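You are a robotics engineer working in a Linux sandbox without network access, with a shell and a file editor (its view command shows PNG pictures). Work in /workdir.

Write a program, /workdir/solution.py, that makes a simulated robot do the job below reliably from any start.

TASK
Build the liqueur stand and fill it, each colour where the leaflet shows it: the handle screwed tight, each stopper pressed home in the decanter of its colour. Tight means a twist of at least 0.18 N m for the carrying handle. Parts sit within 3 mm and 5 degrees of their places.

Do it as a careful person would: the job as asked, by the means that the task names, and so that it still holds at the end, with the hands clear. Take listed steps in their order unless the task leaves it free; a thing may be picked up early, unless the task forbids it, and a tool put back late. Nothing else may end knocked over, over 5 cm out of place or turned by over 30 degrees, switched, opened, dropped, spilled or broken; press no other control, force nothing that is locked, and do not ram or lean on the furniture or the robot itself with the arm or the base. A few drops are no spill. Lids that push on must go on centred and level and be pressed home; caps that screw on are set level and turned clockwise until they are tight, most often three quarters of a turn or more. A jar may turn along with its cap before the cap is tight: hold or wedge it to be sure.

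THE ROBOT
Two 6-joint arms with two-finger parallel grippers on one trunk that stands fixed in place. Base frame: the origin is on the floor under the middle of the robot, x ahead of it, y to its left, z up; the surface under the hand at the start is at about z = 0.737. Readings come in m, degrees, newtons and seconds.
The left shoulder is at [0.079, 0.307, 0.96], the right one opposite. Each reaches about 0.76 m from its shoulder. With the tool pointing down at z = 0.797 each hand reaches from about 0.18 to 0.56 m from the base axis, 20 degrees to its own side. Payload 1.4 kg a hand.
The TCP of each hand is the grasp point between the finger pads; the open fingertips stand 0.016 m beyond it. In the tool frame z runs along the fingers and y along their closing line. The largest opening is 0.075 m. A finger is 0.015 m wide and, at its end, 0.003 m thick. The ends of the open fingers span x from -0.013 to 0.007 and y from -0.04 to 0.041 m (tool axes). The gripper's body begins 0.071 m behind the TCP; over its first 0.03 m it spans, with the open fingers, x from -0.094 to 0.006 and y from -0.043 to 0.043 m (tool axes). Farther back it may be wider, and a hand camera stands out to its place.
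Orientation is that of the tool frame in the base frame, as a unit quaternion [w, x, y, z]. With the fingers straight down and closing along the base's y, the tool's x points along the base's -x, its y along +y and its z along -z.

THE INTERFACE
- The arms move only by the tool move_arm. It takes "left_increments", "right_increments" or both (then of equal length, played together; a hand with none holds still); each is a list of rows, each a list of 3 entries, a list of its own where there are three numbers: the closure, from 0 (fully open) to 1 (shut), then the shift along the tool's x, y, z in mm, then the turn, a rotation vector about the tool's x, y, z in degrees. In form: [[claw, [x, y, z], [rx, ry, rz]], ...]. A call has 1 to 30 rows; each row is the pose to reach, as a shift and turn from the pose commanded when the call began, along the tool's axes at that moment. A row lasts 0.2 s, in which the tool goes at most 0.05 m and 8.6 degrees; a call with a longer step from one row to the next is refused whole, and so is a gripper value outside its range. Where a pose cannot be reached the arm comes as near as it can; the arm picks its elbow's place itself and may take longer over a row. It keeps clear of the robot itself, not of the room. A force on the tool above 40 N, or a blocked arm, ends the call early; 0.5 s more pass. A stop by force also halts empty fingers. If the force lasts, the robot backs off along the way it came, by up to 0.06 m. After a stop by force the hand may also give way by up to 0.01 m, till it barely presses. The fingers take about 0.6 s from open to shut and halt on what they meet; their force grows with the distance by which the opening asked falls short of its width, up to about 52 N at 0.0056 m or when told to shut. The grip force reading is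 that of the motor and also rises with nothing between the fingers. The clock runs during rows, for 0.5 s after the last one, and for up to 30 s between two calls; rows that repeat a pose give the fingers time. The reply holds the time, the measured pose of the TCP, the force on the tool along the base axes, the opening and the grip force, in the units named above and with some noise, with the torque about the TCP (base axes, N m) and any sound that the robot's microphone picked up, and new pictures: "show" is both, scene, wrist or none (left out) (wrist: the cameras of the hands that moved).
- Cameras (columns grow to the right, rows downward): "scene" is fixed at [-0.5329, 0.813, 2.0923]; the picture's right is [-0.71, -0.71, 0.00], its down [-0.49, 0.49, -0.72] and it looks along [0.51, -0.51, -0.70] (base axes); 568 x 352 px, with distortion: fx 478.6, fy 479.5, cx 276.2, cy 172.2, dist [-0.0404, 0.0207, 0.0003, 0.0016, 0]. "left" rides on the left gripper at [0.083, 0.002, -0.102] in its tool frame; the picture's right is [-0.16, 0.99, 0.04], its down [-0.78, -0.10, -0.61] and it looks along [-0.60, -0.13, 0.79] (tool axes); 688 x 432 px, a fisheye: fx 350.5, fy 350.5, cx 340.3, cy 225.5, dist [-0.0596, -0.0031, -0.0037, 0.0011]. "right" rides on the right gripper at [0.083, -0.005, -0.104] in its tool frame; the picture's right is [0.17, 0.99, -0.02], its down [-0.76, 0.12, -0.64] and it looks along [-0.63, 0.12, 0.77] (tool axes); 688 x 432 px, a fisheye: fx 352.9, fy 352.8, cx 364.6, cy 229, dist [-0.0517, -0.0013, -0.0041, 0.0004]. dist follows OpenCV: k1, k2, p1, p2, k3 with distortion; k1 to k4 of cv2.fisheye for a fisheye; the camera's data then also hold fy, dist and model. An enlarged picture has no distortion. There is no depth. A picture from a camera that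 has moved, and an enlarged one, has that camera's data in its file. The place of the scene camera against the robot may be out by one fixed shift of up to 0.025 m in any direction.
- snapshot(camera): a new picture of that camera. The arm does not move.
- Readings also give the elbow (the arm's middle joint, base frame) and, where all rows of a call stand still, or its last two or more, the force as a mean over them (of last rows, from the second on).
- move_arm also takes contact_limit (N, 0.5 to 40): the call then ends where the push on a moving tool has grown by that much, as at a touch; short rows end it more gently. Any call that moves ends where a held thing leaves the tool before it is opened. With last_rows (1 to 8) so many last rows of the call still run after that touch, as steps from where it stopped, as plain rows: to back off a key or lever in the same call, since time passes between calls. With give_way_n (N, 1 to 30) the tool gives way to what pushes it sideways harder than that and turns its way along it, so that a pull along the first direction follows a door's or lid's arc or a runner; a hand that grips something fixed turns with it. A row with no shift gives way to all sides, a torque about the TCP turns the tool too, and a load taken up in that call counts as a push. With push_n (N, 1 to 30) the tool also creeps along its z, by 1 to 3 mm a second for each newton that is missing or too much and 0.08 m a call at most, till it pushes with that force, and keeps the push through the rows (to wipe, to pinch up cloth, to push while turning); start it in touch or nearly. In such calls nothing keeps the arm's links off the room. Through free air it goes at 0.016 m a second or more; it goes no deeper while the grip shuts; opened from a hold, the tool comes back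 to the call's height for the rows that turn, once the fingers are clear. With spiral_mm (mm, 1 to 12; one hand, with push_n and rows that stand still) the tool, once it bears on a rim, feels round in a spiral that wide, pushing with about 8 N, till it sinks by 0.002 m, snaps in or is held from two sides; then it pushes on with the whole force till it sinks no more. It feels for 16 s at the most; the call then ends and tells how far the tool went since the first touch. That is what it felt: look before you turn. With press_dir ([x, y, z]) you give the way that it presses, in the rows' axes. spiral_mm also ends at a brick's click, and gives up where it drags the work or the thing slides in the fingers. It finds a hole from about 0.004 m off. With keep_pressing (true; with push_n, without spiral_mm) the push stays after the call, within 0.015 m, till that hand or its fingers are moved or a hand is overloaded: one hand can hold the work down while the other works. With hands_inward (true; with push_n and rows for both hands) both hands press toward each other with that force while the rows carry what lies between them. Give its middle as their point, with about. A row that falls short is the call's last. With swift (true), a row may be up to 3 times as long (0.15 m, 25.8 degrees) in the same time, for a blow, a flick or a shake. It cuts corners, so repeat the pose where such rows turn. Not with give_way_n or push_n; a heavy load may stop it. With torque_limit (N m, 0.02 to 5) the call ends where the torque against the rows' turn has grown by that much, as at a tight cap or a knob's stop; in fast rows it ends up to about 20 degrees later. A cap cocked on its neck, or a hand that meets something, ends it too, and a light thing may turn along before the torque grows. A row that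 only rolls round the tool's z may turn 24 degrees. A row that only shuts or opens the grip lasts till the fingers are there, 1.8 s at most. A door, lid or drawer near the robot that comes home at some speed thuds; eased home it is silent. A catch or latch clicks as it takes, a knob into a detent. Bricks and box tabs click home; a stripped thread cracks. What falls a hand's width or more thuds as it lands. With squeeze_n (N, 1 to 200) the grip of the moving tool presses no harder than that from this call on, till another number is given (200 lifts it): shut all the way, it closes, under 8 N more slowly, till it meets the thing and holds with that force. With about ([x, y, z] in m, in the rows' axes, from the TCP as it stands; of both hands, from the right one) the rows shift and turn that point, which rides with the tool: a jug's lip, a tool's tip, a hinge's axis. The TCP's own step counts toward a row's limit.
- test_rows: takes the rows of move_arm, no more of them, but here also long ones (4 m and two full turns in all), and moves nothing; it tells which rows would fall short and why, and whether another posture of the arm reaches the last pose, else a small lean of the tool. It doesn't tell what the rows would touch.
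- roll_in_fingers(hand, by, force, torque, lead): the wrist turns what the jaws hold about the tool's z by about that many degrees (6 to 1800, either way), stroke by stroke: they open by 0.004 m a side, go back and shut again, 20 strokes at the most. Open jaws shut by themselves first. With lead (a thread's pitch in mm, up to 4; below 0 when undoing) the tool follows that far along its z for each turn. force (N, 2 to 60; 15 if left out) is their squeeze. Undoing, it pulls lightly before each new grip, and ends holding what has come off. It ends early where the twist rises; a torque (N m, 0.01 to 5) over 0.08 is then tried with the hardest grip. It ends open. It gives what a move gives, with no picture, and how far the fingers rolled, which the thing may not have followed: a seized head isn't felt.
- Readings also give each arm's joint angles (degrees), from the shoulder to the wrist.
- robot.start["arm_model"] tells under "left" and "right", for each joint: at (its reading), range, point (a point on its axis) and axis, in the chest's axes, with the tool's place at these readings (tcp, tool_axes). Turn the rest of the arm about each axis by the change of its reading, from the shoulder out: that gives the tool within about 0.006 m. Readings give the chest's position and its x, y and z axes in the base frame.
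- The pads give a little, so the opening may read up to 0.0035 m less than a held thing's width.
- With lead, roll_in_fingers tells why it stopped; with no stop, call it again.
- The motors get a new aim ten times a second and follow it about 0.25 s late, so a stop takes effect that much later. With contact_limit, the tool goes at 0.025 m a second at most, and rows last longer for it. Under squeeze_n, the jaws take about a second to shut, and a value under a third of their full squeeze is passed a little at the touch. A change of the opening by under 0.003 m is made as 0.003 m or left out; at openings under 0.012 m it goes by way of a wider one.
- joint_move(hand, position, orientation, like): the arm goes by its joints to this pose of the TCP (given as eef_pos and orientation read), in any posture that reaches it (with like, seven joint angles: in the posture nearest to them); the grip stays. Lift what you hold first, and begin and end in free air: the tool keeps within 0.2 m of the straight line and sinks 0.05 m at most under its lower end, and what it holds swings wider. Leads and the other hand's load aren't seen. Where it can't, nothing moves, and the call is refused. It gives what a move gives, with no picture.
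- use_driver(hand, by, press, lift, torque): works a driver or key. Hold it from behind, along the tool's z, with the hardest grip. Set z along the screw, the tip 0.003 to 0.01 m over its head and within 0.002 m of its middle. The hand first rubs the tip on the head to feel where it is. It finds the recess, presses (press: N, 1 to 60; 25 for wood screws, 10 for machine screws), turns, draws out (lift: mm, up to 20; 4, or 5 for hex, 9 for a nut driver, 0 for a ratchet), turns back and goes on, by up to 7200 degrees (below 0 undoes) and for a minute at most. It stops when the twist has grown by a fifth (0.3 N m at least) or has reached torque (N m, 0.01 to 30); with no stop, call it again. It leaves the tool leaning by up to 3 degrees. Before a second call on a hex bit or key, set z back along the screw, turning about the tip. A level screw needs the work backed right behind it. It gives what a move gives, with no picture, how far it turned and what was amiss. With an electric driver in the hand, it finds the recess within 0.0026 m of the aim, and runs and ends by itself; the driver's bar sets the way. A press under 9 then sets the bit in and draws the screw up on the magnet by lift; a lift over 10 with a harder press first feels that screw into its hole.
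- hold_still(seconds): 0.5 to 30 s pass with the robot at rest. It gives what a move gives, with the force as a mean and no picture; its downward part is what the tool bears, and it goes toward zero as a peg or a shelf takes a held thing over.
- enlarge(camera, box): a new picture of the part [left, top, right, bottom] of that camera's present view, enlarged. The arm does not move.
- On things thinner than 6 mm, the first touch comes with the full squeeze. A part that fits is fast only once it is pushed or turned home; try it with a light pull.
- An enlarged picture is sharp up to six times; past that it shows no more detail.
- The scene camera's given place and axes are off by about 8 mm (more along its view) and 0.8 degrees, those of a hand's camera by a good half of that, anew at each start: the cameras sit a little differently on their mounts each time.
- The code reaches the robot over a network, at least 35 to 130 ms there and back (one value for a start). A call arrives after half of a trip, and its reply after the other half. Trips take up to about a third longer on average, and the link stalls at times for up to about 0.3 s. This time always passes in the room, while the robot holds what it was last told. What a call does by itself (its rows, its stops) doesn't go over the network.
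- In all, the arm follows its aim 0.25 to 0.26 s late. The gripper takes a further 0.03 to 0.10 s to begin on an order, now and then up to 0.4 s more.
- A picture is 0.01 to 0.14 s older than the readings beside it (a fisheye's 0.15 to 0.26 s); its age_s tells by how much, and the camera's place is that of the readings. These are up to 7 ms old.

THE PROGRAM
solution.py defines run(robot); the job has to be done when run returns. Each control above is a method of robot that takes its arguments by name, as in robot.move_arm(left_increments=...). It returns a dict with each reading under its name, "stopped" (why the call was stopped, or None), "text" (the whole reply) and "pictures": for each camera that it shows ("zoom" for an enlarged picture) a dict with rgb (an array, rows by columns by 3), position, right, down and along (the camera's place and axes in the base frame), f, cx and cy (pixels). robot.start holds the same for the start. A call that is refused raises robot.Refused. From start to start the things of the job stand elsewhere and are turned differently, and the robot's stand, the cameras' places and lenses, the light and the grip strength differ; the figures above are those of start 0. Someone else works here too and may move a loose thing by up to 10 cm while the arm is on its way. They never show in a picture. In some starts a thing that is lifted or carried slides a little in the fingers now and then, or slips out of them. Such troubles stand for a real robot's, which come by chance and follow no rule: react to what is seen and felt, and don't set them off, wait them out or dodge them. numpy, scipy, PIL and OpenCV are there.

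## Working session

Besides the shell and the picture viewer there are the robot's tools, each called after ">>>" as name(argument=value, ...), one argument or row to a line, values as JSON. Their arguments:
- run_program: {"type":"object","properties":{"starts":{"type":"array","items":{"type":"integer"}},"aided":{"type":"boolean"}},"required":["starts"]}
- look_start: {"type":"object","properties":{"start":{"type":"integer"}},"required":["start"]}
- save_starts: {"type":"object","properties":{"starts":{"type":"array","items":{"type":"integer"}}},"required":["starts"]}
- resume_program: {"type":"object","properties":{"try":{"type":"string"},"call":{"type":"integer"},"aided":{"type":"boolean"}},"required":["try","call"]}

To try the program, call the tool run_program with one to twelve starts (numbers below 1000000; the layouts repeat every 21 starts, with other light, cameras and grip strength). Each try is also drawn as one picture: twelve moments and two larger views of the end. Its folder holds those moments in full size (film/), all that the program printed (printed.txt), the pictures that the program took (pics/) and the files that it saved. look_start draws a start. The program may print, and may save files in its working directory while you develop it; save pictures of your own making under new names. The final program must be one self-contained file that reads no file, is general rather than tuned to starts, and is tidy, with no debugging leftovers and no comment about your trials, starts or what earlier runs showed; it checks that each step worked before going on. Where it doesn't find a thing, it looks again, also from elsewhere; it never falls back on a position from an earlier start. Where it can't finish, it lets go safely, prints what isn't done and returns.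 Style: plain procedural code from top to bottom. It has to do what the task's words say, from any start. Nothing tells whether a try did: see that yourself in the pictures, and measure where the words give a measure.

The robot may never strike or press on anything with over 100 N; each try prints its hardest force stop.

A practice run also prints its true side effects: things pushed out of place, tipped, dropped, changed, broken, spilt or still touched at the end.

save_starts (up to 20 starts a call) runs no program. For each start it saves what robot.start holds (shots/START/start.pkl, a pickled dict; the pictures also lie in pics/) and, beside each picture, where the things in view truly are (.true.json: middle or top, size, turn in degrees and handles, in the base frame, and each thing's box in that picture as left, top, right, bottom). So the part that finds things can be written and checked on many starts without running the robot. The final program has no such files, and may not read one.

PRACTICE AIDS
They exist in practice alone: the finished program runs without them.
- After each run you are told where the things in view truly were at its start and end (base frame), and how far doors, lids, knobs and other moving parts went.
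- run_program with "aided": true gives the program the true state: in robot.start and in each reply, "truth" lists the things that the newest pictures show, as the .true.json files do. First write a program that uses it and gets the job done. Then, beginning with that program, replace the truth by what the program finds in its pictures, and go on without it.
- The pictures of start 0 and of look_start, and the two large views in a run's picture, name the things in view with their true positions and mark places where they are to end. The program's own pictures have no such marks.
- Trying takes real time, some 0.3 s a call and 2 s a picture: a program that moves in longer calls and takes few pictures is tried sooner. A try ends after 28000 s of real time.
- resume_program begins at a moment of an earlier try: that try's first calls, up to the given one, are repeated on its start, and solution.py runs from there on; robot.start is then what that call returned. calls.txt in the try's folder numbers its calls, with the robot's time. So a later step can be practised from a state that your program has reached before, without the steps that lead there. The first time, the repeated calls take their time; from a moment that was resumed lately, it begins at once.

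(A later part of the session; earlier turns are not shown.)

```bash
cd /workdir && ls && ls src dev runs && wc -l src/*.py && cat src/10_head.py src/15_arm.py src/20_shapes.py
```

```text
__pycache__
dev
pics
runs
shots
solution.py
src
start0
v
dev:
a1.py
a2.py
a3.py
a4.py
a5.py
a6.py
a6b.py
a7.py
a8.py
b1.py
b2.py
b3.py
b4.py
b5.py
b6.py
b7.py
e1.py
e2.py
fake.py
geofit.py
k.py
kin0.py
layout.py
lib.py
mk.sh
mont.py
rep.py
shim.py
show.py
x1.py
x2.py

runs:
003_start0
004_start0
004_start13
004_start5
005_start5
007_start0
007_start13
007_start3
007_start8
008_start1
008_start11
008_start14
008_start16
008_start17
008_start19
008_start4
008_start7

src:
10_head.py
15_arm.py
20_shapes.py
30_fit.py
32_calibrate.py
34_clear.py
40_move.py
45_base.py
60_grips.py
70_handle.py
  119 src/10_head.py
   93 src/15_arm.py
  202 src/20_shapes.py
  153 src/30_fit.py
   58 src/32_calibrate.py
  127 src/34_clear.py
  154 src/40_move.py
  117 src/45_base.py
   81 src/60_grips.py
  113 src/70_handle.py
 1217 total
"""Build the liqueur stand and fill it as its leaflet shows.

The hand cameras first calibrate both arms on the stand's base. Each part is then found by
matching its outline, measured again in the fingers, and led into its place by sight.
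Poses are 4 x 4 matrices; lengths are in metres unless a name or a comment says otherwise.
"""
import itertools

import cv2
import numpy as np
from scipy.sparse.csgraph import dijkstra
from scipy.spatial.distance import cdist
from scipy.spatial.transform import Rotation

MM = 0.001
DEG = np.pi / 180
UP = np.array([0.0, 0.0, 1.0])
SIDE = {"left": 1, "right": -1}
OTHER = {"left": "right", "right": "left"}
TABLE_HEIGHT = 0.74

# What is known of the room and of each arm; run() fills both.
world = {}
arms = {}


# ---------------------------------------------------------------- poses

def unit(v):
    v = np.asarray(v, float)
    return v / np.maximum(np.linalg.norm(v, axis=-1, keepdims=True), 1e-12)


def length(v):
    return np.linalg.norm(v, axis=-1)


def turn(vector):
    """The rotation matrices of rotation vectors."""
    angle = length(vector)[..., None, None]
    cross = np.cross(np.eye(3), unit(vector)[..., None, :])
    return np.eye(3) + np.sin(angle) * cross + (1 - np.cos(angle)) * cross @ cross


def turn_vector(matrix):
    return Rotation.from_matrix(np.array(matrix).reshape(-1, 3, 3)).as_rotvec().reshape(matrix.shape[:-1])


def about(axis, angle):
    """Rotations about the x, y or z axis (0, 1, 2), for one angle or an array of them."""
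    angle = np.asarray(angle, float)
    out = np.zeros(angle.shape + (3, 3))
    i, j = (axis + 1) % 3, (axis + 2) % 3
    out[..., axis, axis] = 1
    out[..., i, i] = out[..., j, j] = np.cos(angle)
    out[..., j, i] = np.sin(angle)
    out[..., i, j] = -out[..., j, i]
    return out


def pose(position=(0, 0, 0), axes=np.eye(3)):
    position = np.asarray(position, float)
    out = np.zeros(np.broadcast_shapes(position.shape[:-1], axes.shape[:-2]) + (4, 4))
    out[..., :3, :3] = axes
    out[..., :3, 3] = position
    out[..., 3, 3] = 1
    return out


def rotate(axes, v):
    return (axes @ np.asarray(v, float)[..., None])[..., 0]


def inverse(T):
    axes = np.swapaxes(T[..., :3, :3], -1, -2)
    return pose(-rotate(axes, T[..., :3, 3]), axes)


def nudge(x):
    """The pose made of a rotation vector and a shift."""
    return pose(x[..., 3:], turn(x[..., :3]))


def as_nudge(T):
    return np.concatenate([turn_vector(T[..., :3, :3]), T[..., :3, 3]], axis=-1)


def shifted(T, shift):
    return pose(T[..., :3, 3] + shift, T[..., :3, :3])


def to_world(T, points):
    return np.asarray(points) @ T[:3, :3].T + T[:3, 3]


def to_local(T, points):
    return (np.asarray(points) - T[:3, 3]) @ T[:3, :3]


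def align(a, b):
    """The least rotation that takes direction a to direction b."""
    axis = np.cross(a, b)
    return turn(unit(axis) * np.arctan2(length(axis), np.dot(a, b)))


def between(A, B, share):
    share = np.asarray(share, float)[..., None]
    spin = turn_vector(A[:3, :3].T @ B[:3, :3])
    return pose(A[:3, 3] + share * (B[:3, 3] - A[:3, 3]), A[:3, :3] @ turn(share * spin))


def yaw_of(T):
    return np.arctan2(T[..., 1, 0], T[..., 0, 0])


def wrap(angle, period=2 * np.pi):
    return (angle + period / 2) % period - period / 2


# ---------------------------------------------------------------- kinematics of the arms
# Joints: shoulder yaw, shoulder pitch, elbow, wrist pitch, wrist yaw, roll.

LINKS = np.array([[0, 0, 0], [0.02, 0, 0], [0, 0, 0.264], [0.245, 0, 0.06], [0.074, 0, 0], [0, 0, 0]])
JOINT_AXES = (2, 1, 1, 1, 2, 0)
JOINT_RANGE = DEG * np.array([[-100, -50, -64, -87, -78, -117], [100, 110, 84, 87, 78, 117]])
LINK_WEIGHTS = [(0, (0, 0, 0)), (14, (0, 0, 0.13)), (10, (0.12, 0, 0.03)),
                (4.4, (0.04, 0, 0)), (4, (0.02, 0, 0)), (6, (0.08, 0, 0))]
FLANGE = pose((0.1663, 0, -0.044), about(1, np.pi / 2))
SHOULDER = {hand: pose((0.06, 0.3 * side, 0.96)) for hand, side in SIDE.items()}
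TIP = 0.016
WIDEST = 0.075

# How an arm differs from its readings. Rows: the joints' zeros, their sag per N m, their play,
# the shoulder's pose and the camera's pose.
USUAL_ERRORS = np.array([[0] * 6, DEG * np.array([0, 0.03, 0.03, 0.3, 0.3, 0]),
                         DEG * np.array([0.1, 0, 0, 0.12, 0.12, 0.03]), [0, -0.012, 0, 0, 0, 0], [0] * 6])
ERROR_SPREAD = np.array([DEG * np.array([1.2, 1.2, 1.2, 3, 2, 2]), DEG * np.array([0, 0.04, 0.05, 0.2, 0.2, 0]),
                         DEG * np.array([0.04, 0, 0, 0.05, 0.05, 0.03]),
                         [0.004, 0.006, 0, 0.0015, 0.0015, 0.002], [0.006] * 3 + [0.004, 0.003, 0.006]])


def link_frames(q):
    """The frames of the six links and of the tool, as seen from the shoulder."""
    frames = [np.eye(4)]
    for j in range(6):
        frames.append(frames[-1] @ pose(LINKS[j], about(JOINT_AXES[j], q[..., j])))
    return frames[1:] + [frames[-1] @ FLANGE]


def solve_joints(T):
    """Joint angles for tool poses as seen from the shoulder; out of reach, the elbow is straight."""
    wrist = T @ inverse(FLANGE)
    x, y, z = np.moveaxis(wrist[..., :3, 3], -1, 0)
    yaw = np.arctan2(y, x)
    axes = about(2, -yaw) @ wrist[..., :3, :3]
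    pitch = np.arctan2(-axes[..., 2, 0], axes[..., 0, 0])
    out, up = np.hypot(x, y) - LINKS[1, 0] - LINKS[4, 0] * np.cos(pitch), z + LINKS[4, 0] * np.sin(pitch)
    upper, fore = length(LINKS[2:4])
    bend = np.arccos(np.clip((out ** 2 + up ** 2 - upper ** 2 - fore ** 2) / (2 * upper * fore), -1, 1))
    shoulder = np.arctan2(out, up) - np.arctan2(fore * np.sin(bend), upper + fore * np.cos(bend))
    elbow = bend - np.arctan2(LINKS[3, 0], LINKS[3, 2])
    return np.stack([yaw, shoulder, elbow, pitch - shoulder - elbow, np.arcsin(np.clip(axes[..., 1, 0], -1, 1)),
                     np.arctan2(-axes[..., 1, 2], axes[..., 1, 1])], axis=-1)


def leeway(q):
    """The angle left before a joint reaches the end of its range, or the wrist gets too near the shoulder's axis."""
    pitches = np.cumsum(q[..., 1:4], axis=-1)
    out = (LINKS[2:5, 0] * np.cos(pitches) + LINKS[2:5, 2] * np.sin(pitches)).sum(-1)
    return np.minimum(np.minimum(q - JOINT_RANGE[0], JOINT_RANGE[1] - q).min(-1), (out - 0.09) * 3)


def sag(errors, q, drift):
    """How far the links hang from their motors; unloaded joints trail their last motion."""
    frames = link_frames(q)
    load, moment, weight = np.zeros(q.shape), 0, 0
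    for j in range(5, 0, -1):
        origin, axis = frames[j][..., :3, 3], frames[j][..., :3, JOINT_AXES[j]]
        moment = moment + LINK_WEIGHTS[j][0] * (origin + rotate(frames[j][..., :3, :3], LINK_WEIGHTS[j][1]))
        weight += LINK_WEIGHTS[j][0]
        lever = moment - weight * origin
        load[..., j] = lever[..., 0] * axis[..., 1] - lever[..., 1] * axis[..., 0]
    loaded = np.tanh(load / 0.1)
    return errors[..., 1, :] * load + errors[..., 2, :] * (loaded - drift * (1 - np.abs(loaded)))


def true_frames(hand, errors, q, drift=0.0):
    q = q + errors[..., 0, :]
    root = SHOULDER[hand] @ nudge(errors[..., 3, :])
    return [root @ frame for frame in link_frames(q + sag(errors, q, drift))]


def tool_at(hand, q):
    return true_frames(hand, arms[hand]["errors"], q)[-1]


def tool_pose(hand):
    arm = arms[hand]
    return true_frames(hand, arm["errors"], arm["q"], arm["drift"])[-1]


def camera_mount(hand):
    return arms[hand]["mount"] @ nudge(arms[hand]["errors"][4])


def joints_for(hand, T, drift=0.0):
    """The joint readings at which the tool truly has pose T."""
    errors = arms[hand]["errors"]
    q = solve_joints(inverse(SHOULDER[hand] @ nudge(errors[3])) @ T)
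    return q - sag(errors, q, drift) - errors[0]


# ---------------------------------------------------------------- shapes of the things
# All in mm for a set of nominal size; world["scale"] is measured on the base.

# Turned parts: (height, radius) from the foot up, and which of these corners are eight-sided.
PROFILE = {
    "pillar": [(0, 2.2), (2.5, 3.8), (10, 3.8), (10, 8.2), (13, 8.2), (15, 6.5), (24, 7.4), (33, 6.7),
               (35, 8.2), (38, 8.2), (38, 2.9), (43, 2.9), (48, 0.9)],
    "glass": [(0, 13), (2.6, 15), (52, 15), (56, 15), (56, 12.8)],
    "decanter": [(0, 24), (2.2, 26), (44.5, 26), (49.5, 26), (66.4, 26), (76, 24), (84, 18.7), (91, 11.6),
                 (114, 11.3), (114, 12), (117.5, 12), (117.5, 8.9)],
    "stopper": [(0, 5.5), (2.8, 6.85), (15, 7.3), (15, 12.5), (29, 12.5), (38, 7), (38, 4.9), (40, 3.9)],
    "handle": [(0, 16), (5, 16), (5.7, 15.7), (5.7, 8.8), (15.4, 8.8), (21, 5), (59, 5.9), (85, 4.9), (90.3, 8),
               (95, 16), (113, 16), (119, 9)],
    "post": [(22.3, 9), (49.6, 9), (49.6, 4), (65.2, 4), (66.8, 2.9)],
}
EIGHT_SIDED = {"stopper": (3, 4, 5), "handle": (8, 9, 10, 11)}
GILT_BORDERS = {"glass": (2,), "decanter": (2, 3)}

# Slabs: half length, half width, thickness; and their holes: x, y, radius.
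SLAB = {"base": (121.8, 86.8, 22.3), "plate": (115, 81, 5), "rack": (140, 22, 20)}
CORNERS = [(x, y) for x in (-103, 103) for y in (-68, 68)]
BACK_ROW = [(-58, 56), (0, 56), (58, 56)]
FRONT_ROW = [(-58, -56), (0, -56), (58, -56)]
MIDDLE_ROW = [(-55, 0), (55, 0)]
HOLES = {
    "base": [(x, y, 4.1) for x, y in CORNERS],
    "plate": ([(x, y, 4.0) for x, y in CORNERS] + [(0, 0, 4.8)]
              + [(x, y, 16) for x, y in BACK_ROW + FRONT_ROW] + [(x, y, 27) for x, y in MIDDLE_ROW]),
    "rack": [],
}
GILT_RING = 2.0


def sized(mm):
    return np.asarray(mm, float) * MM * world["scale"]


def height_of(kind):
    return float(sized(PROFILE[kind][-1][0] if kind in PROFILE else SLAB[kind][2]))


def radius_of(kind):
    return float(sized(max(r for _, r in PROFILE[kind])))


def middle_of(thing):
    return to_world(thing["T"], np.mean(bounds(thing), axis=0))


def upright(thing):
    return thing["T"][2, 2] > 0.7


def bounds(thing):
    kind = thing["kind"]
    if kind in PROFILE:
        r = radius_of(kind)
        return np.array([[-r, -r, 0], [r, r, height_of(kind)]])
    if kind in SLAB:
        a, b, c = sized(SLAB[kind])
        return np.array([[-a, -b, 0], [a, b, height_of("post") if kind == "base" else c]])
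    if kind == "fingers":
        return np.array([[-0.097, -0.066, -0.09], [0.007, 0.066, TIP]])
    return np.asarray(thing["box"], float)


def box_distance(points, low, high):
    out = np.maximum(low - points, points - high)
    return length(np.maximum(out, 0)) + np.minimum(out.max(-1), 0)


def turned_distance(kind, points):
    profile = sized(PROFILE[kind])
    r, z = np.hypot(points[..., 0], points[..., 1]), points[..., 2]
    if kind in EIGHT_SIDED:
        z0, z1 = profile[[EIGHT_SIDED[kind][0], EIGHT_SIDED[kind][-1]], 0]
        flat = np.cos(wrap(np.arctan2(points[..., 1], points[..., 0]) - np.pi / 8, np.pi / 4)) / np.cos(np.pi / 8)
        r = np.where((z > z0) & (z < z1), r * flat, r)
    chain = np.vstack([[profile[0, 0], 0], profile, [profile[-1, 0], 0]])
    step = np.diff(chain, axis=0)
    dz, dr = z[..., None] - chain[:-1, 0], r[..., None] - chain[:-1, 1]
    along = np.clip((dz * step[:, 0] + dr * step[:, 1]) / ((step ** 2).sum(1) + 1e-15), 0, 1)
    gap = np.sqrt(((dz - along * step[:, 0]) ** 2 + (dr - along * step[:, 1]) ** 2).min(-1))
    heights = profile[:, 0] + 1e-9 * np.arange(len(profile))
    return np.where(r < np.interp(z, heights, profile[:, 1], left=-1, right=-1), -gap, gap)


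def finger_distance(points, opening):
    """Both fingers and their cross bar, in the tool frame."""
    x, y, z = points[..., 0], np.abs(points[..., 1]) - opening / 2, points[..., 2]
    slant = np.minimum((-0.019 + z - x) * 0.707, (0.005 + z - 0.55 * x) * 0.876)
    thick = np.maximum(0.0044 - 0.17 * z, 0.001 - 0.42 * z)
    finger = np.maximum.reduce([x - 0.007, z - 0.014, slant, -y, (y - thick) * 0.95, -0.097 - x, -0.07 - z])
    bar = box_distance(points, np.array([-0.097, -0.045, -0.09]), np.array([0.007, 0.045, -0.055]))
    return np.minimum(finger, bar)


def distance(thing, points):
    """Signed distance from a thing's surface, of points given in its own frame."""
    kind = thing["kind"]
    if kind in PROFILE:
        return turned_distance(kind, points)
    if kind == "fingers":
        return finger_distance(points, thing["opening"])
    if kind not in SLAB:
        return box_distance(points, *bounds(thing))
    a, b, c = sized(SLAB[kind])
    gap = box_distance(points, np.array([-a, -b, 0]), np.array([a, b, c]))
    if kind == "base":
        return np.minimum(gap, turned_distance("post", points))
    for x, y, r in sized(HOLES[kind]).reshape(-1, 3):
        gap = np.maximum(gap, r - np.hypot(points[..., 0] - x, points[..., 1] - y))
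    return gap


def hides(thing, eye, points, margin):
    """Which points the thing, grown by margin, hides from the eye (all in the thing's frame)."""
    low, high = bounds(thing) + [[-abs(margin)], [abs(margin)]]
    ray = eye - points
    ray[np.abs(ray) < 1e-9] = 1e-9
    a, b = (low - points) / ray, (high - points) / ray
    enter, leave = np.maximum(np.minimum(a, b).max(1), 0), np.minimum(np.maximum(a, b).min(1), 1)
    hidden = enter < leave
    if hidden.any():
        share = enter[hidden, None] + (leave - enter)[hidden, None] * np.linspace(0.05, 1, 22) ** 1.5
        samples = points[hidden, None] + ray[hidden, None] * share[..., None]
        hidden[hidden] = (distance(thing, samples) < margin).any(1)
    return hidden


def line_points(a, b, step):
    a, b = np.asarray(a, float), np.asarray(b, float)
    count = int(length(b - a) / step + 0.7)
    share = (np.arange(count)[:, None] + 0.5) / max(count, 1)
    return np.hstack([a + share * (b - a), np.tile(unit(b - a), (count, 1))])


def ring_points(x, y, z, r, step, eight_sided=False):
    count = 8 * max(1, int(2 * np.pi * r / step / 8 + 0.7))
    angle = (np.arange(count) + 0.5) * 2 * np.pi / count
    normal = angle - wrap(angle - np.pi / 8, np.pi / 4) if eight_sided else angle
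    reach = r * np.cos(np.pi / 8) / np.cos(angle - normal) if eight_sided else r
    return np.stack([x + reach * np.cos(angle), y + reach * np.sin(angle), z + 0 * angle,
                     -np.sin(normal), np.cos(normal), 0 * angle], axis=1)


def turned_outline(kind, eye, step):
    profile = sized(PROFILE[kind])
    eight = EIGHT_SIDED.get(kind, ())
    chain = np.vstack([[profile[0, 0], 0], profile, [profile[-1, 0], 0]])
    normals = unit(np.diff(chain, axis=0)) * [1, -1]
    far, bearing = np.hypot(eye[0], eye[1]), np.arctan2(eye[1], eye[0])
    parts = []
    for i, (z, r) in enumerate(profile):
        ring = ring_points(0, 0, z, r, step, i in eight)
        outward = ring[:, 4] * eye[0] - ring[:, 3] * eye[1] - r
        below, above = (nr * outward + nz * (eye[2] - z) > 0 for nr, nz in normals[i:i + 2])
        marked = normals[i] @ normals[i + 1] < 0.72 or i in GILT_BORDERS.get(kind, ()) or i == len(profile) - 1
        parts.append(ring[below | above if marked else below != above])
        nr, nz = normals[i + 1]
        if i + 1 == len(profile) or nr < 0.05:
            continue
        cosine = (r - nz * (eye[2] - z) / nr) / max(far, 1e-9)
        angles = bearing + np.arccos(cosine) * np.array([1, -1]) if abs(cosine) < 1 else np.zeros(0)
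        if i in eight and i + 1 in eight:
            angles = np.arange(8) * np.pi / 4 if nr > 0.99 else angles - wrap(angles, np.pi / 4)
        for angle in angles:
            parts.append(line_points(*[(q * np.cos(angle), q * np.sin(angle), h) for h, q in profile[i:i + 2]], step))
    return parts


def slab_outline(kind, eye, step, pixel):
    a, b, c = sized(SLAB[kind])
    face = c if eye[2] > c / 2 else 0.0
    corners = np.array([[a, b, face], [-a, b, face], [-a, -b, face], [a, -b, face]])
    parts = []
    for p, q in zip(corners, np.roll(corners, -1, axis=0)):
        outward = np.cross(unit(q - p), UP)
        side_width = c * (unit(eye - (p + q) / 2) @ outward)
        # A side that shows only as a sliver puts two edges too close together to tell apart.
        if not 0 < side_width < 5 * pixel:
            parts.append(line_points(p, q, 2 * step))
    for x, y, r in HOLES[kind]:
        gilt = GILT_RING if r > 10 and face else 0
        parts.append(ring_points(*sized([x, y]), face, sized(r + gilt), step * (1.5 if r > 10 else 0.4)))
    return parts + (turned_outline("post", eye, step * 0.6) if kind == "base" else [])


def finger_outline(step):
    """The outer edges of the fully open fingers."""
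    chain = np.array([(-5, -0.4, 13.6), (7, -0.3, 13.4), (7, 2.1, 13.6), (7, 7, -13.5), (7, 14.6, -31)]) * MM + [0, WIDEST / 2, 0]
    return [line_points(a * [1, side, 1], b * [1, side, 1], step) for a, b in zip(chain, chain[1:]) for side in (1, -1)]


def outline(kind, eye, step, pixel=0.0):
    """Points and directions along the edges that a thing shows to an eye, in its own frame."""
    if kind == "fingers":
        return np.hsplit(np.vstack(finger_outline(step / 2)), 2)
    edges = np.vstack(turned_outline(kind, eye, step) if kind in PROFILE else slab_outline(kind, eye, step, pixel))
    return np.hsplit(edges[~hides({"kind": kind}, eye, edges[:, :3], -0.08 * MM)], 2)
```

```bash
cd /workdir && cat src/30_fit.py src/32_calibrate.py src/34_clear.py
```

```text
# ---------------------------------------------------------------- fitting shapes to pictures

def project(view, points):
    """Pixels of points given in the camera's frame."""
    return view["f"] * points[..., :2] / np.maximum(points[..., 2:], 1e-3) + view["centre"]


def in_picture(view, pixels, border=3):
    return ((pixels > border) & (pixels < np.array(view["rgb"].shape[1::-1]) - 1 - border)).all(-1)


def sample(image, pixels):
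    pixels = np.asarray(pixels, np.float32)
    flat = pixels.reshape(-1, pixels.shape[-2], 2)
    values = cv2.remap(image, flat, None, cv2.INTER_LINEAR, borderMode=cv2.BORDER_REPLICATE)
    return values.reshape(pixels.shape[:-1] + image.shape[2:])


def contrast(view, blur):
    """Brightness and two colour differences, weighted so that a change of colour counts most."""
    if blur not in view["cache"]:
        mix = np.array([[0.2, 0.2, 0.2], [1.0, -1.0, 0.0], [0.5, 0.5, -1.0]], np.float32)
        view["cache"][blur] = cv2.GaussianBlur(cv2.transform(view["rgb"].astype(np.float32), mix), (0, 0), blur)
    return view["cache"][blur]


def unhidden(view, points, skip=None):
    """Which points (camera frame) are hidden neither by the fingers nor by another known thing."""
    free = np.ones(len(points), bool)
    for thing in view["fingers"] + world["things"]:
        if thing is not skip and thing["T"] is not None and not thing.get("rough"):
            local = inverse(thing["T"]) @ view["T"]
            margin = 0.8 * MM if thing["kind"] == "fingers" or thing["kind"] in PROFILE else -MM
            free[free] = ~hides(thing, local[:3, 3], to_world(local, points[free]), margin)
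    return free


def seen_outline(view, thing, X, spacing):
    """The edge points of a thing at pose X in the camera's frame that this picture can show."""
    eye = inverse(X)[:3, 3]
    pixel = max(to_world(X, np.mean(bounds(thing), axis=0))[2], 0.08) / view["f"]
    points, along = outline(thing["kind"], eye, min(spacing * pixel, 5 * MM), pixel)
    placed = to_world(X, points)
    keep = in_picture(view, project(view, placed), 5) & (placed[:, 2] > 0.02)
    keep[keep] = unhidden(view, placed[keep], thing)
    return points[keep], along[keep]


def pixels_and_normals(view, X, points, along):
    pixels = project(view, to_world(X, points))
    tangent = unit(project(view, to_world(X, points + 1e-4 * along)) - pixels)
    return pixels, tangent[:, ::-1] * [1, -1]


def edge_profiles(view, pixels, normals, reach):
    """Edge strength across each outline point; edges that run another way count less."""
    blur = 0.8 if reach < 5 else 1.4 if reach < 14 else 2.5
    image = contrast(view, blur)
    offsets = np.linspace(-1.2, 1.2, 25) * reach
    tangent = normals[:, None, ::-1] * [1, -1] * blur
    across = normals[:, None] * blur * 0.7
    middle = pixels[:, None] + normals[:, None] * offsets[:, None]
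    a, b, c, d = (sample(image, middle + i * across + j * tangent) for i in (1, -1) for j in (1, -1))
    return offsets, np.maximum(length(a + b - c - d) - 0.7 * length(a - b + c - d), 0)


def nearest_edges(view, pixels, normals, reach):
    """For each outline point: how far off its edge lies, and how clear that edge is (0 to 1)."""
    offsets, strength = edge_profiles(view, pixels, normals, reach)
    before, here, after = strength[:, :-2], strength[:, 1:-1], strength[:, 2:]
    merit = np.sqrt(here) * (here >= before) * (here > after) * np.exp(-0.5 * (offsets[1:-1] / reach / 0.8) ** 2)
    best = np.arange(len(pixels)), merit.argmax(1)
    a, b, c = before[best], here[best], after[best]
    fine = np.clip(0.5 * (a - c) / np.minimum(a - 2 * b + c, -1e-6), -0.5, 0.5)
    return offsets[1:-1][best[1]] + fine * (offsets[1] - offsets[0]), (merit[best] > 0) * b ** 2 / (b ** 2 + 50)


def edge_map(view, shrink):
    """How clearly an edge of each of eight directions passes each pixel of the shrunk picture."""
    key = ("edges", shrink)
    if key not in view["cache"]:
        image = cv2.resize(contrast(view, 0.8), None, fx=1 / shrink, fy=1 / shrink, interpolation=cv2.INTER_AREA)
        gx, gy = cv2.Sobel(image, -1, 1, 0, scale=0.25), cv2.Sobel(image, -1, 0, 1, scale=0.25)
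        total = np.ones((1, 3), np.float32)
        xx, xy, yy = (cv2.transform(g, total) for g in (gx * gx, gx * gy, gy * gy))
        layers = []
        for angle in np.arange(8) * np.pi / 4:
            match = np.maximum(((xx - yy) * float(np.cos(angle)) + xy * float(2 * np.sin(angle))) / (xx + yy + 60), 0)
            layers.append((255 * cv2.GaussianBlur(match * match, (0, 0), 0.7)).astype(np.uint8))
        view["cache"][key] = np.array(layers)
    return view["cache"][key]


def edge_support(view, pixels, normals, shrink):
    layers = edge_map(view, shrink)
    layer = np.rint(np.arctan2(normals[..., 1], normals[..., 0]) * 8 / np.pi).astype(int) % 8
    cell = np.clip(((pixels + 0.5) / shrink).astype(np.int32), 0, np.array(layers.shape[:0:-1]) - 1)
    return layers[layer, cell[..., 1], cell[..., 0]] / np.float32(255)


def slide_outline(view, thing, X, doubt):
    """Shift the thing across the line of sight, within doubt, to where its outline fits best."""
    points, along = seen_outline(view, thing, X, 9)
    if len(points) < 12:
        return X
    pixels, normals = pixels_and_normals(view, X, points, along)
    pixel = to_world(X, points)[:, 2].mean() / view["f"]
    reach = doubt / pixel
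    shrink = 1 if reach < 10 else 2 if reach < 30 else 4
    steps = np.arange(-int(reach / shrink), int(reach / shrink) + 1) * shrink
    shifts = np.array(list(itertools.product(steps, steps)), np.float32)
    score = edge_support(view, pixels.astype(np.float32) + shifts[:, None], normals, shrink).mean(1)
    best = shifts[np.argmax(score * (1 - 0.12 * (length(shifts) / reach) ** 2))]
    return shifted(X, np.append(best * pixel, 0))


def fit(view, thing, spread, doubt=0.0, reaches=(9, 5, 3, 2, 2), axes=np.eye(3)):
    """Fit a thing's outline to one picture, starting from where it is thought to be.

    spread is how far its turn (degrees) and place (mm) may be out, along the axes and about its
    middle. Returns its pose in the camera's frame, the share of its outline that was matched,
    and the information that the picture holds on that pose; None where too little of it shows.
    """
    centre = pose(np.mean(bounds(thing), axis=0))
    start = inverse(view["T"]) @ thing["T"]
    stiffness = np.kron(np.eye(2), thing["T"][:3, :3].T @ axes) / (np.asarray(spread) * np.repeat([DEG, MM], 3))
    stiffness = stiffness @ stiffness.T
    X = slide_outline(view, thing, start, doubt) if doubt else start
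    for reach in reaches:
        points, along = seen_outline(view, thing, X, 7)
        if len(points) < 12:
            return None
        pixels, normals = pixels_and_normals(view, X, points, along)
        offset, clear = nearest_edges(view, pixels, normals, reach)
        found = pixels + normals * offset[:, None]
        # Neighbouring edge points err together, so many of them count as few.
        worth = min(1.0, 40 / len(points)) / 0.4 ** 2
        for _ in range(3):
            placed = to_world(X, points)
            miss = ((found - project(view, placed)) * normals).sum(1)
            slope = np.column_stack([normals, -(normals * placed[:, :2]).sum(1) / placed[:, 2]])
            slope = (slope * view["f"] / placed[:, 2:]) @ X[:3, :3]
            J = np.hstack([np.cross(points - centre[:3, 3], slope), slope])
            weight = worth * clear / (1 + (miss / (0.15 + 0.3 * reach)) ** 2) ** 1.5
            info = J.T @ (J * weight[:, None])
            pull = as_nudge(inverse(X @ centre) @ start @ centre)
            step = np.linalg.solve(info + stiffness, J.T @ (weight * miss) + stiffness @ pull)
            X = X @ centre @ nudge(step) @ inverse(centre)
    tolerance = max(1.0, 0.15 * MM * view["f"] / placed[:, 2].mean())
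    return {"X": X, "T": view["T"] @ X, "match": float(np.mean(clear * (np.abs(miss) < tolerance))),
            "info": info, "centre": centre, "count": len(points)}


# ---------------------------------------------------------------- learning the arms' errors

def note_sighting(view, thing, found):
    """Keep where a picture showed the base or the plate, with the weight that it deserves."""
    X = found["X"] @ found["centre"]
    back = inverse(X)
    carry = np.block([[back[:3, :3], np.zeros((3, 3))], [np.cross(back[:3, 3], back[:3, :3].T).T, back[:3, :3]]])
    shake = carry * np.repeat([0.05 * DEG, 0.25 * MM], 3)
    doubt = np.linalg.inv(found["info"] + np.eye(6)) + shake @ shake.T
    world["sightings"].append({"hand": view["hand"], "q": view["q"], "drift": view["drift"], "thing": thing, "X": X,
                               "scale": world["scale"], "weight": np.linalg.inv(np.linalg.cholesky(doubt))})


def adjust_arms():
    """Find the arms' errors, the set's size and the poses that explain all sightings best."""
    sightings = world["sightings"]
    things = {s["thing"]["kind"]: s["thing"] for s in sightings}
    size = USUAL_ERRORS.size

    def unpack(x):
        errors = {hand: USUAL_ERRORS + x[:, i * size:(i + 1) * size].reshape(-1, 5, 6) * ERROR_SPREAD
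                  for i, hand in enumerate(SIDE)}
        scale = 1 + 0.05 * x[:, -1]
        places = x[:, 2 * size:-1].reshape(len(x), -1, 4) * 0.1
        return errors, scale, {kind: pose(t["T"][:3, 3] + places[:, i, :3], about(2, yaw_of(t["T"]) + places[:, i, 3]))
                               for i, (kind, t) in enumerate(things.items())}

    def misses(x):
        errors, scale, poses = unpack(x)
        out = []
        for s in sightings:
            hand = s["hand"]
            camera = true_frames(hand, errors[hand], s["q"], s["drift"])[-1] @ arms[hand]["mount"] @ nudge(errors[hand][:, 4])
            centre = pose(np.mean(bounds(s["thing"]), axis=0) * scale[:, None] / world["scale"])
            seen = pose(s["X"][:3, 3] * scale[:, None] / s["scale"], s["X"][:3, :3])
            out.append(as_nudge(inverse(camera @ seen) @ poses[s["thing"]["kind"]] @ centre) @ s["weight"].T)
        for hand, arm in arms.items():
            if "fingers" in arm:
                miss = as_nudge(arm["mount"] @ nudge(errors[hand][:, 4]) @ arm["fingers"])
                out.append(miss / [1, 1, 1, MM, 0.25 * MM, MM])
        return np.stack(out, axis=1)

    x = np.concatenate([((arms[hand]["errors"] - USUAL_ERRORS) / np.maximum(ERROR_SPREAD, 1e-9)).ravel() for hand in SIDE]
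                       + [np.zeros(4 * len(things)), [(world["scale"] - 1) / 0.05]])
    for tolerance in (1e4, 1e4, 20, 6, 4, 4):
        values = misses(x + 1e-5 * np.eye(len(x) + 1, len(x), -1))
        trust = (1 + (length(values[0]) / tolerance) ** 2)[:, None] ** -0.5
        J = ((values[1:] - values[0]) * trust / 1e-5).reshape(len(x), -1)
        x = x - np.linalg.solve(J @ J.T + np.eye(len(x)), J @ (values[0] * trust).ravel() + x)
    errors, scale, poses = unpack(x[None])
    for hand in SIDE:
        arms[hand]["errors"] = errors[hand][0]
    for kind, thing in things.items():
        thing["T"] = poses[kind][0]
    world["scale"], world["table"] = float(scale[0]), float(poses["base"][0, 2, 3])
    return length(values[0])[:len(sightings)]


# ---------------------------------------------------------------- keeping clear of things
# The arm is a set of balls: x, y, z and radius, in mm.

FINGER_BALLS = np.array([(x, r, z, r) for z, r, far, count in (
    (13.5, 1.5, -6, 4), (10, 1.8, -10, 4), (5, 2.2, -15, 4), (-1, 2.6, -21, 4), (-8, 3.3, -28, 4),
    (-16, 4.3, -36, 4), (-26, 6.2, -46, 4), (-37, 8.5, -58, 4), (-49, 11, -84, 5))
    for x in np.linspace(far + r, 7 - r, count)])
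BODY_BALLS = np.array(
    [(x, y, -73, 22) for x in (-79, -56, -33, -10) for y in (-29, 0, 29)]
    + [(-44, 0, z, 35) for z in (-105, -130, -155, -180)] + [(-84, 0, -100, 20)]
    + [(x, 0, -125, 16) for x in (0, 20, 40, 60)])
LINK_BALLS = {1: [(0, 0, z, 48) for z in (190, 264)], 2: [(x, 0, 60, 43) for x in (50, 100, 150, 200, 245)],
              3: [(35, 0, 35, 38), (74, 0, 50, 40), (74, 0, 85, 40)]}
TRUNK = {"kind": "trunk", "T": pose(), "box": [(-0.3, -0.38, 0), (0.13, 0.38, 0.99)], "rough": True}
ROOMY = 0.04


def placed_balls(T, balls):
    centres = balls[..., :3] @ np.swapaxes(T[..., :3, :3], -1, -2) + T[..., None, :3, 3]
    return np.concatenate([centres, np.broadcast_to(balls[..., 3:], centres.shape[:-1] + (1,))], axis=-1)


def hand_balls(hand, opening):
    camera = np.append(to_world(camera_mount(hand), (0, 0, -0.018)), 0.03)
    balls = np.vstack([FINGER_BALLS * MM, FINGER_BALLS * MM * [1, -1, 1, 1], BODY_BALLS * MM, camera])
    slide = np.sign(balls * [0, 1, 0, 0]) * (np.arange(len(balls)) < 2 * len(FINGER_BALLS))[:, None]
    return balls + slide * np.asarray(opening)[..., None, None] / 2


def thing_balls(kind):
    if kind in SLAB:
        a, b, c = sized(SLAB[kind])
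        return np.array([(x, y, c / 2, c / 2) for x in np.linspace(-a, a, 11) for y in np.linspace(-b, b, 8)])
    profile = sized(PROFILE[kind])
    profile = np.vstack([profile, (profile[1:] + profile[:-1])[np.diff(profile[:, 0]) > 0.02] / 2])
    return np.array([(r * np.cos(a), r * np.sin(a), z, 0) for z, r in profile for a in np.arange(8) * np.pi / 4])


def arm_balls(hand, q, opening, loaded=True):
    frames = true_frames(hand, arms[hand]["errors"], q)
    parts = [placed_balls(frames[-1], hand_balls(hand, opening))]
    parts += [placed_balls(frames[j], np.array(balls) * MM) for j, balls in LINK_BALLS.items()]
    held = arms[hand]["held"]
    if loaded and held:
        parts.append(placed_balls(frames[-1] @ held["in hand"], thing_balls(held["kind"])))
    return np.concatenate(parts, axis=-2)


def obstacles(*without):
    return [TRUNK] + [t for t in world["things"] if t["T"] is not None and not any(t is w for w in without)]


def clearance(balls, things, most=ROOMY):
    """The least gap between each set of balls and the things, up to most."""
    flat = balls.reshape(-1, 4)
    gaps = np.full(len(flat), most)
    lows, highs = (np.ascontiguousarray(flat[:, :3].T + way * (flat[:, 3] + most)) for way in (-1, 1))
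    for thing in things:
        corners = to_world(thing["T"], list(itertools.product(*bounds(thing).T)))
        near = np.flatnonzero(((lows < corners.max(0)[:, None]) & (highs > corners.min(0)[:, None])).all(0))
        if len(near):
            gaps[near] = np.minimum(gaps[near], distance(thing, to_local(thing["T"], flat[near, :3])) - flat[near, 3])
    return gaps.reshape(balls.shape[:-1]).min(-1)


def over_table(balls):
    return (balls[..., 2] - balls[..., 3]).min(-1) - world["table"]


def room_around(hand, q):
    """The gap between the arm with its load and everything else, for postures q."""
    arm, other = arms[hand], OTHER[hand]
    balls = arm_balls(hand, q, max(arm["width"], arm["opening"]))
    gap = np.minimum(clearance(balls, obstacles(arm["held"])), over_table(balls))
    theirs = arm_balls(other, arms[other]["q"], WIDEST, loaded=False)
    theirs = theirs[(theirs[:, 3] > 0.025) | (np.arange(len(theirs)) % 6 == 0)]
    apart = cdist(balls[..., :3].reshape(-1, 3), theirs[:, :3]) - theirs[:, 3]
    return np.minimum(gap, (apart.min(1).reshape(balls.shape[:-1]) - balls[..., 3]).min(-1) - 0.04)


def effort(step):
    """About how many metres the hand's farthest part goes in a change of posture."""
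    return length(step * [0.6, 0.45, 0.35, 0.28, 0.22, 0.14])


def tightness(hand, a, b):
    """The least gap on the way from posture a to b, and how far the hand goes close to things."""
    count = int(effort(b - a) / 0.012) + 2
    gaps = room_around(hand, np.linspace(a, b, count))
    return gaps.min(), 0.012 * ((1 - gaps / ROOMY) ** 2).sum()


def route(hand, goal):
    """Postures that lead clear of everything to the goal, or None."""
    start, chance = arms[hand]["q"], world["chance"]
    ends = np.array([start, goal])
    needed = min(0.014, room_around(hand, ends).min() - 2 * MM)
    tools = tool_at(hand, ends)
    inward = unit((SHOULDER[hand][:3, 3] - tools[:, :3, 3]) * [1, 1, 0])
    nodes = np.vstack([ends] + [joints_for(hand, shifted(tools, UP * up + inward * back - tools[:, :3, 2] * out))
                                for up, back, out in ((0.04, 0, 0), (0.09, 0.01, 0), (0.15, 0.04, 0),
                                                      (0.06, 0.06, 0), (0.02, 0, 0.06), (0.17, 0.13, 0))])
    nodes = nodes[(leeway(nodes) > -6 * DEG * (nodes[:, 2] < JOINT_RANGE[0, 2])) | (np.arange(len(nodes)) < 2)]
    tested = {}
    for _ in range(4):
        costs = effort(nodes[:, None] - nodes) + 0.06
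        for _ in range(60):
            for pair, cost in tested.items():
                costs[pair] = costs[pair[::-1]] = cost
            total, before = dijkstra(costs, indices=0, return_predecessors=True)
            if total[1] > 100:
                break
            path = [1]
            while path[0]:
                path.insert(0, before[path[0]])
            fresh = [pair for pair in zip(path, path[1:]) if pair not in tested]
            if not fresh:
                return nodes[path[1:]]
            for pair in fresh:
                least, close = tightness(hand, *nodes[list(pair)])
                tested[pair] = costs[pair] + 6 * close if least > needed else 1e3
        extra = ends[chance.integers(2, size=300)] + chance.normal(size=(300, 6)) * chance.uniform(0.1, 0.6, (300, 1))
        extra = extra[leeway(extra) > 0]
        nodes = np.vstack([nodes, extra[room_around(hand, extra) > 0.03][:14]])
    return None
```

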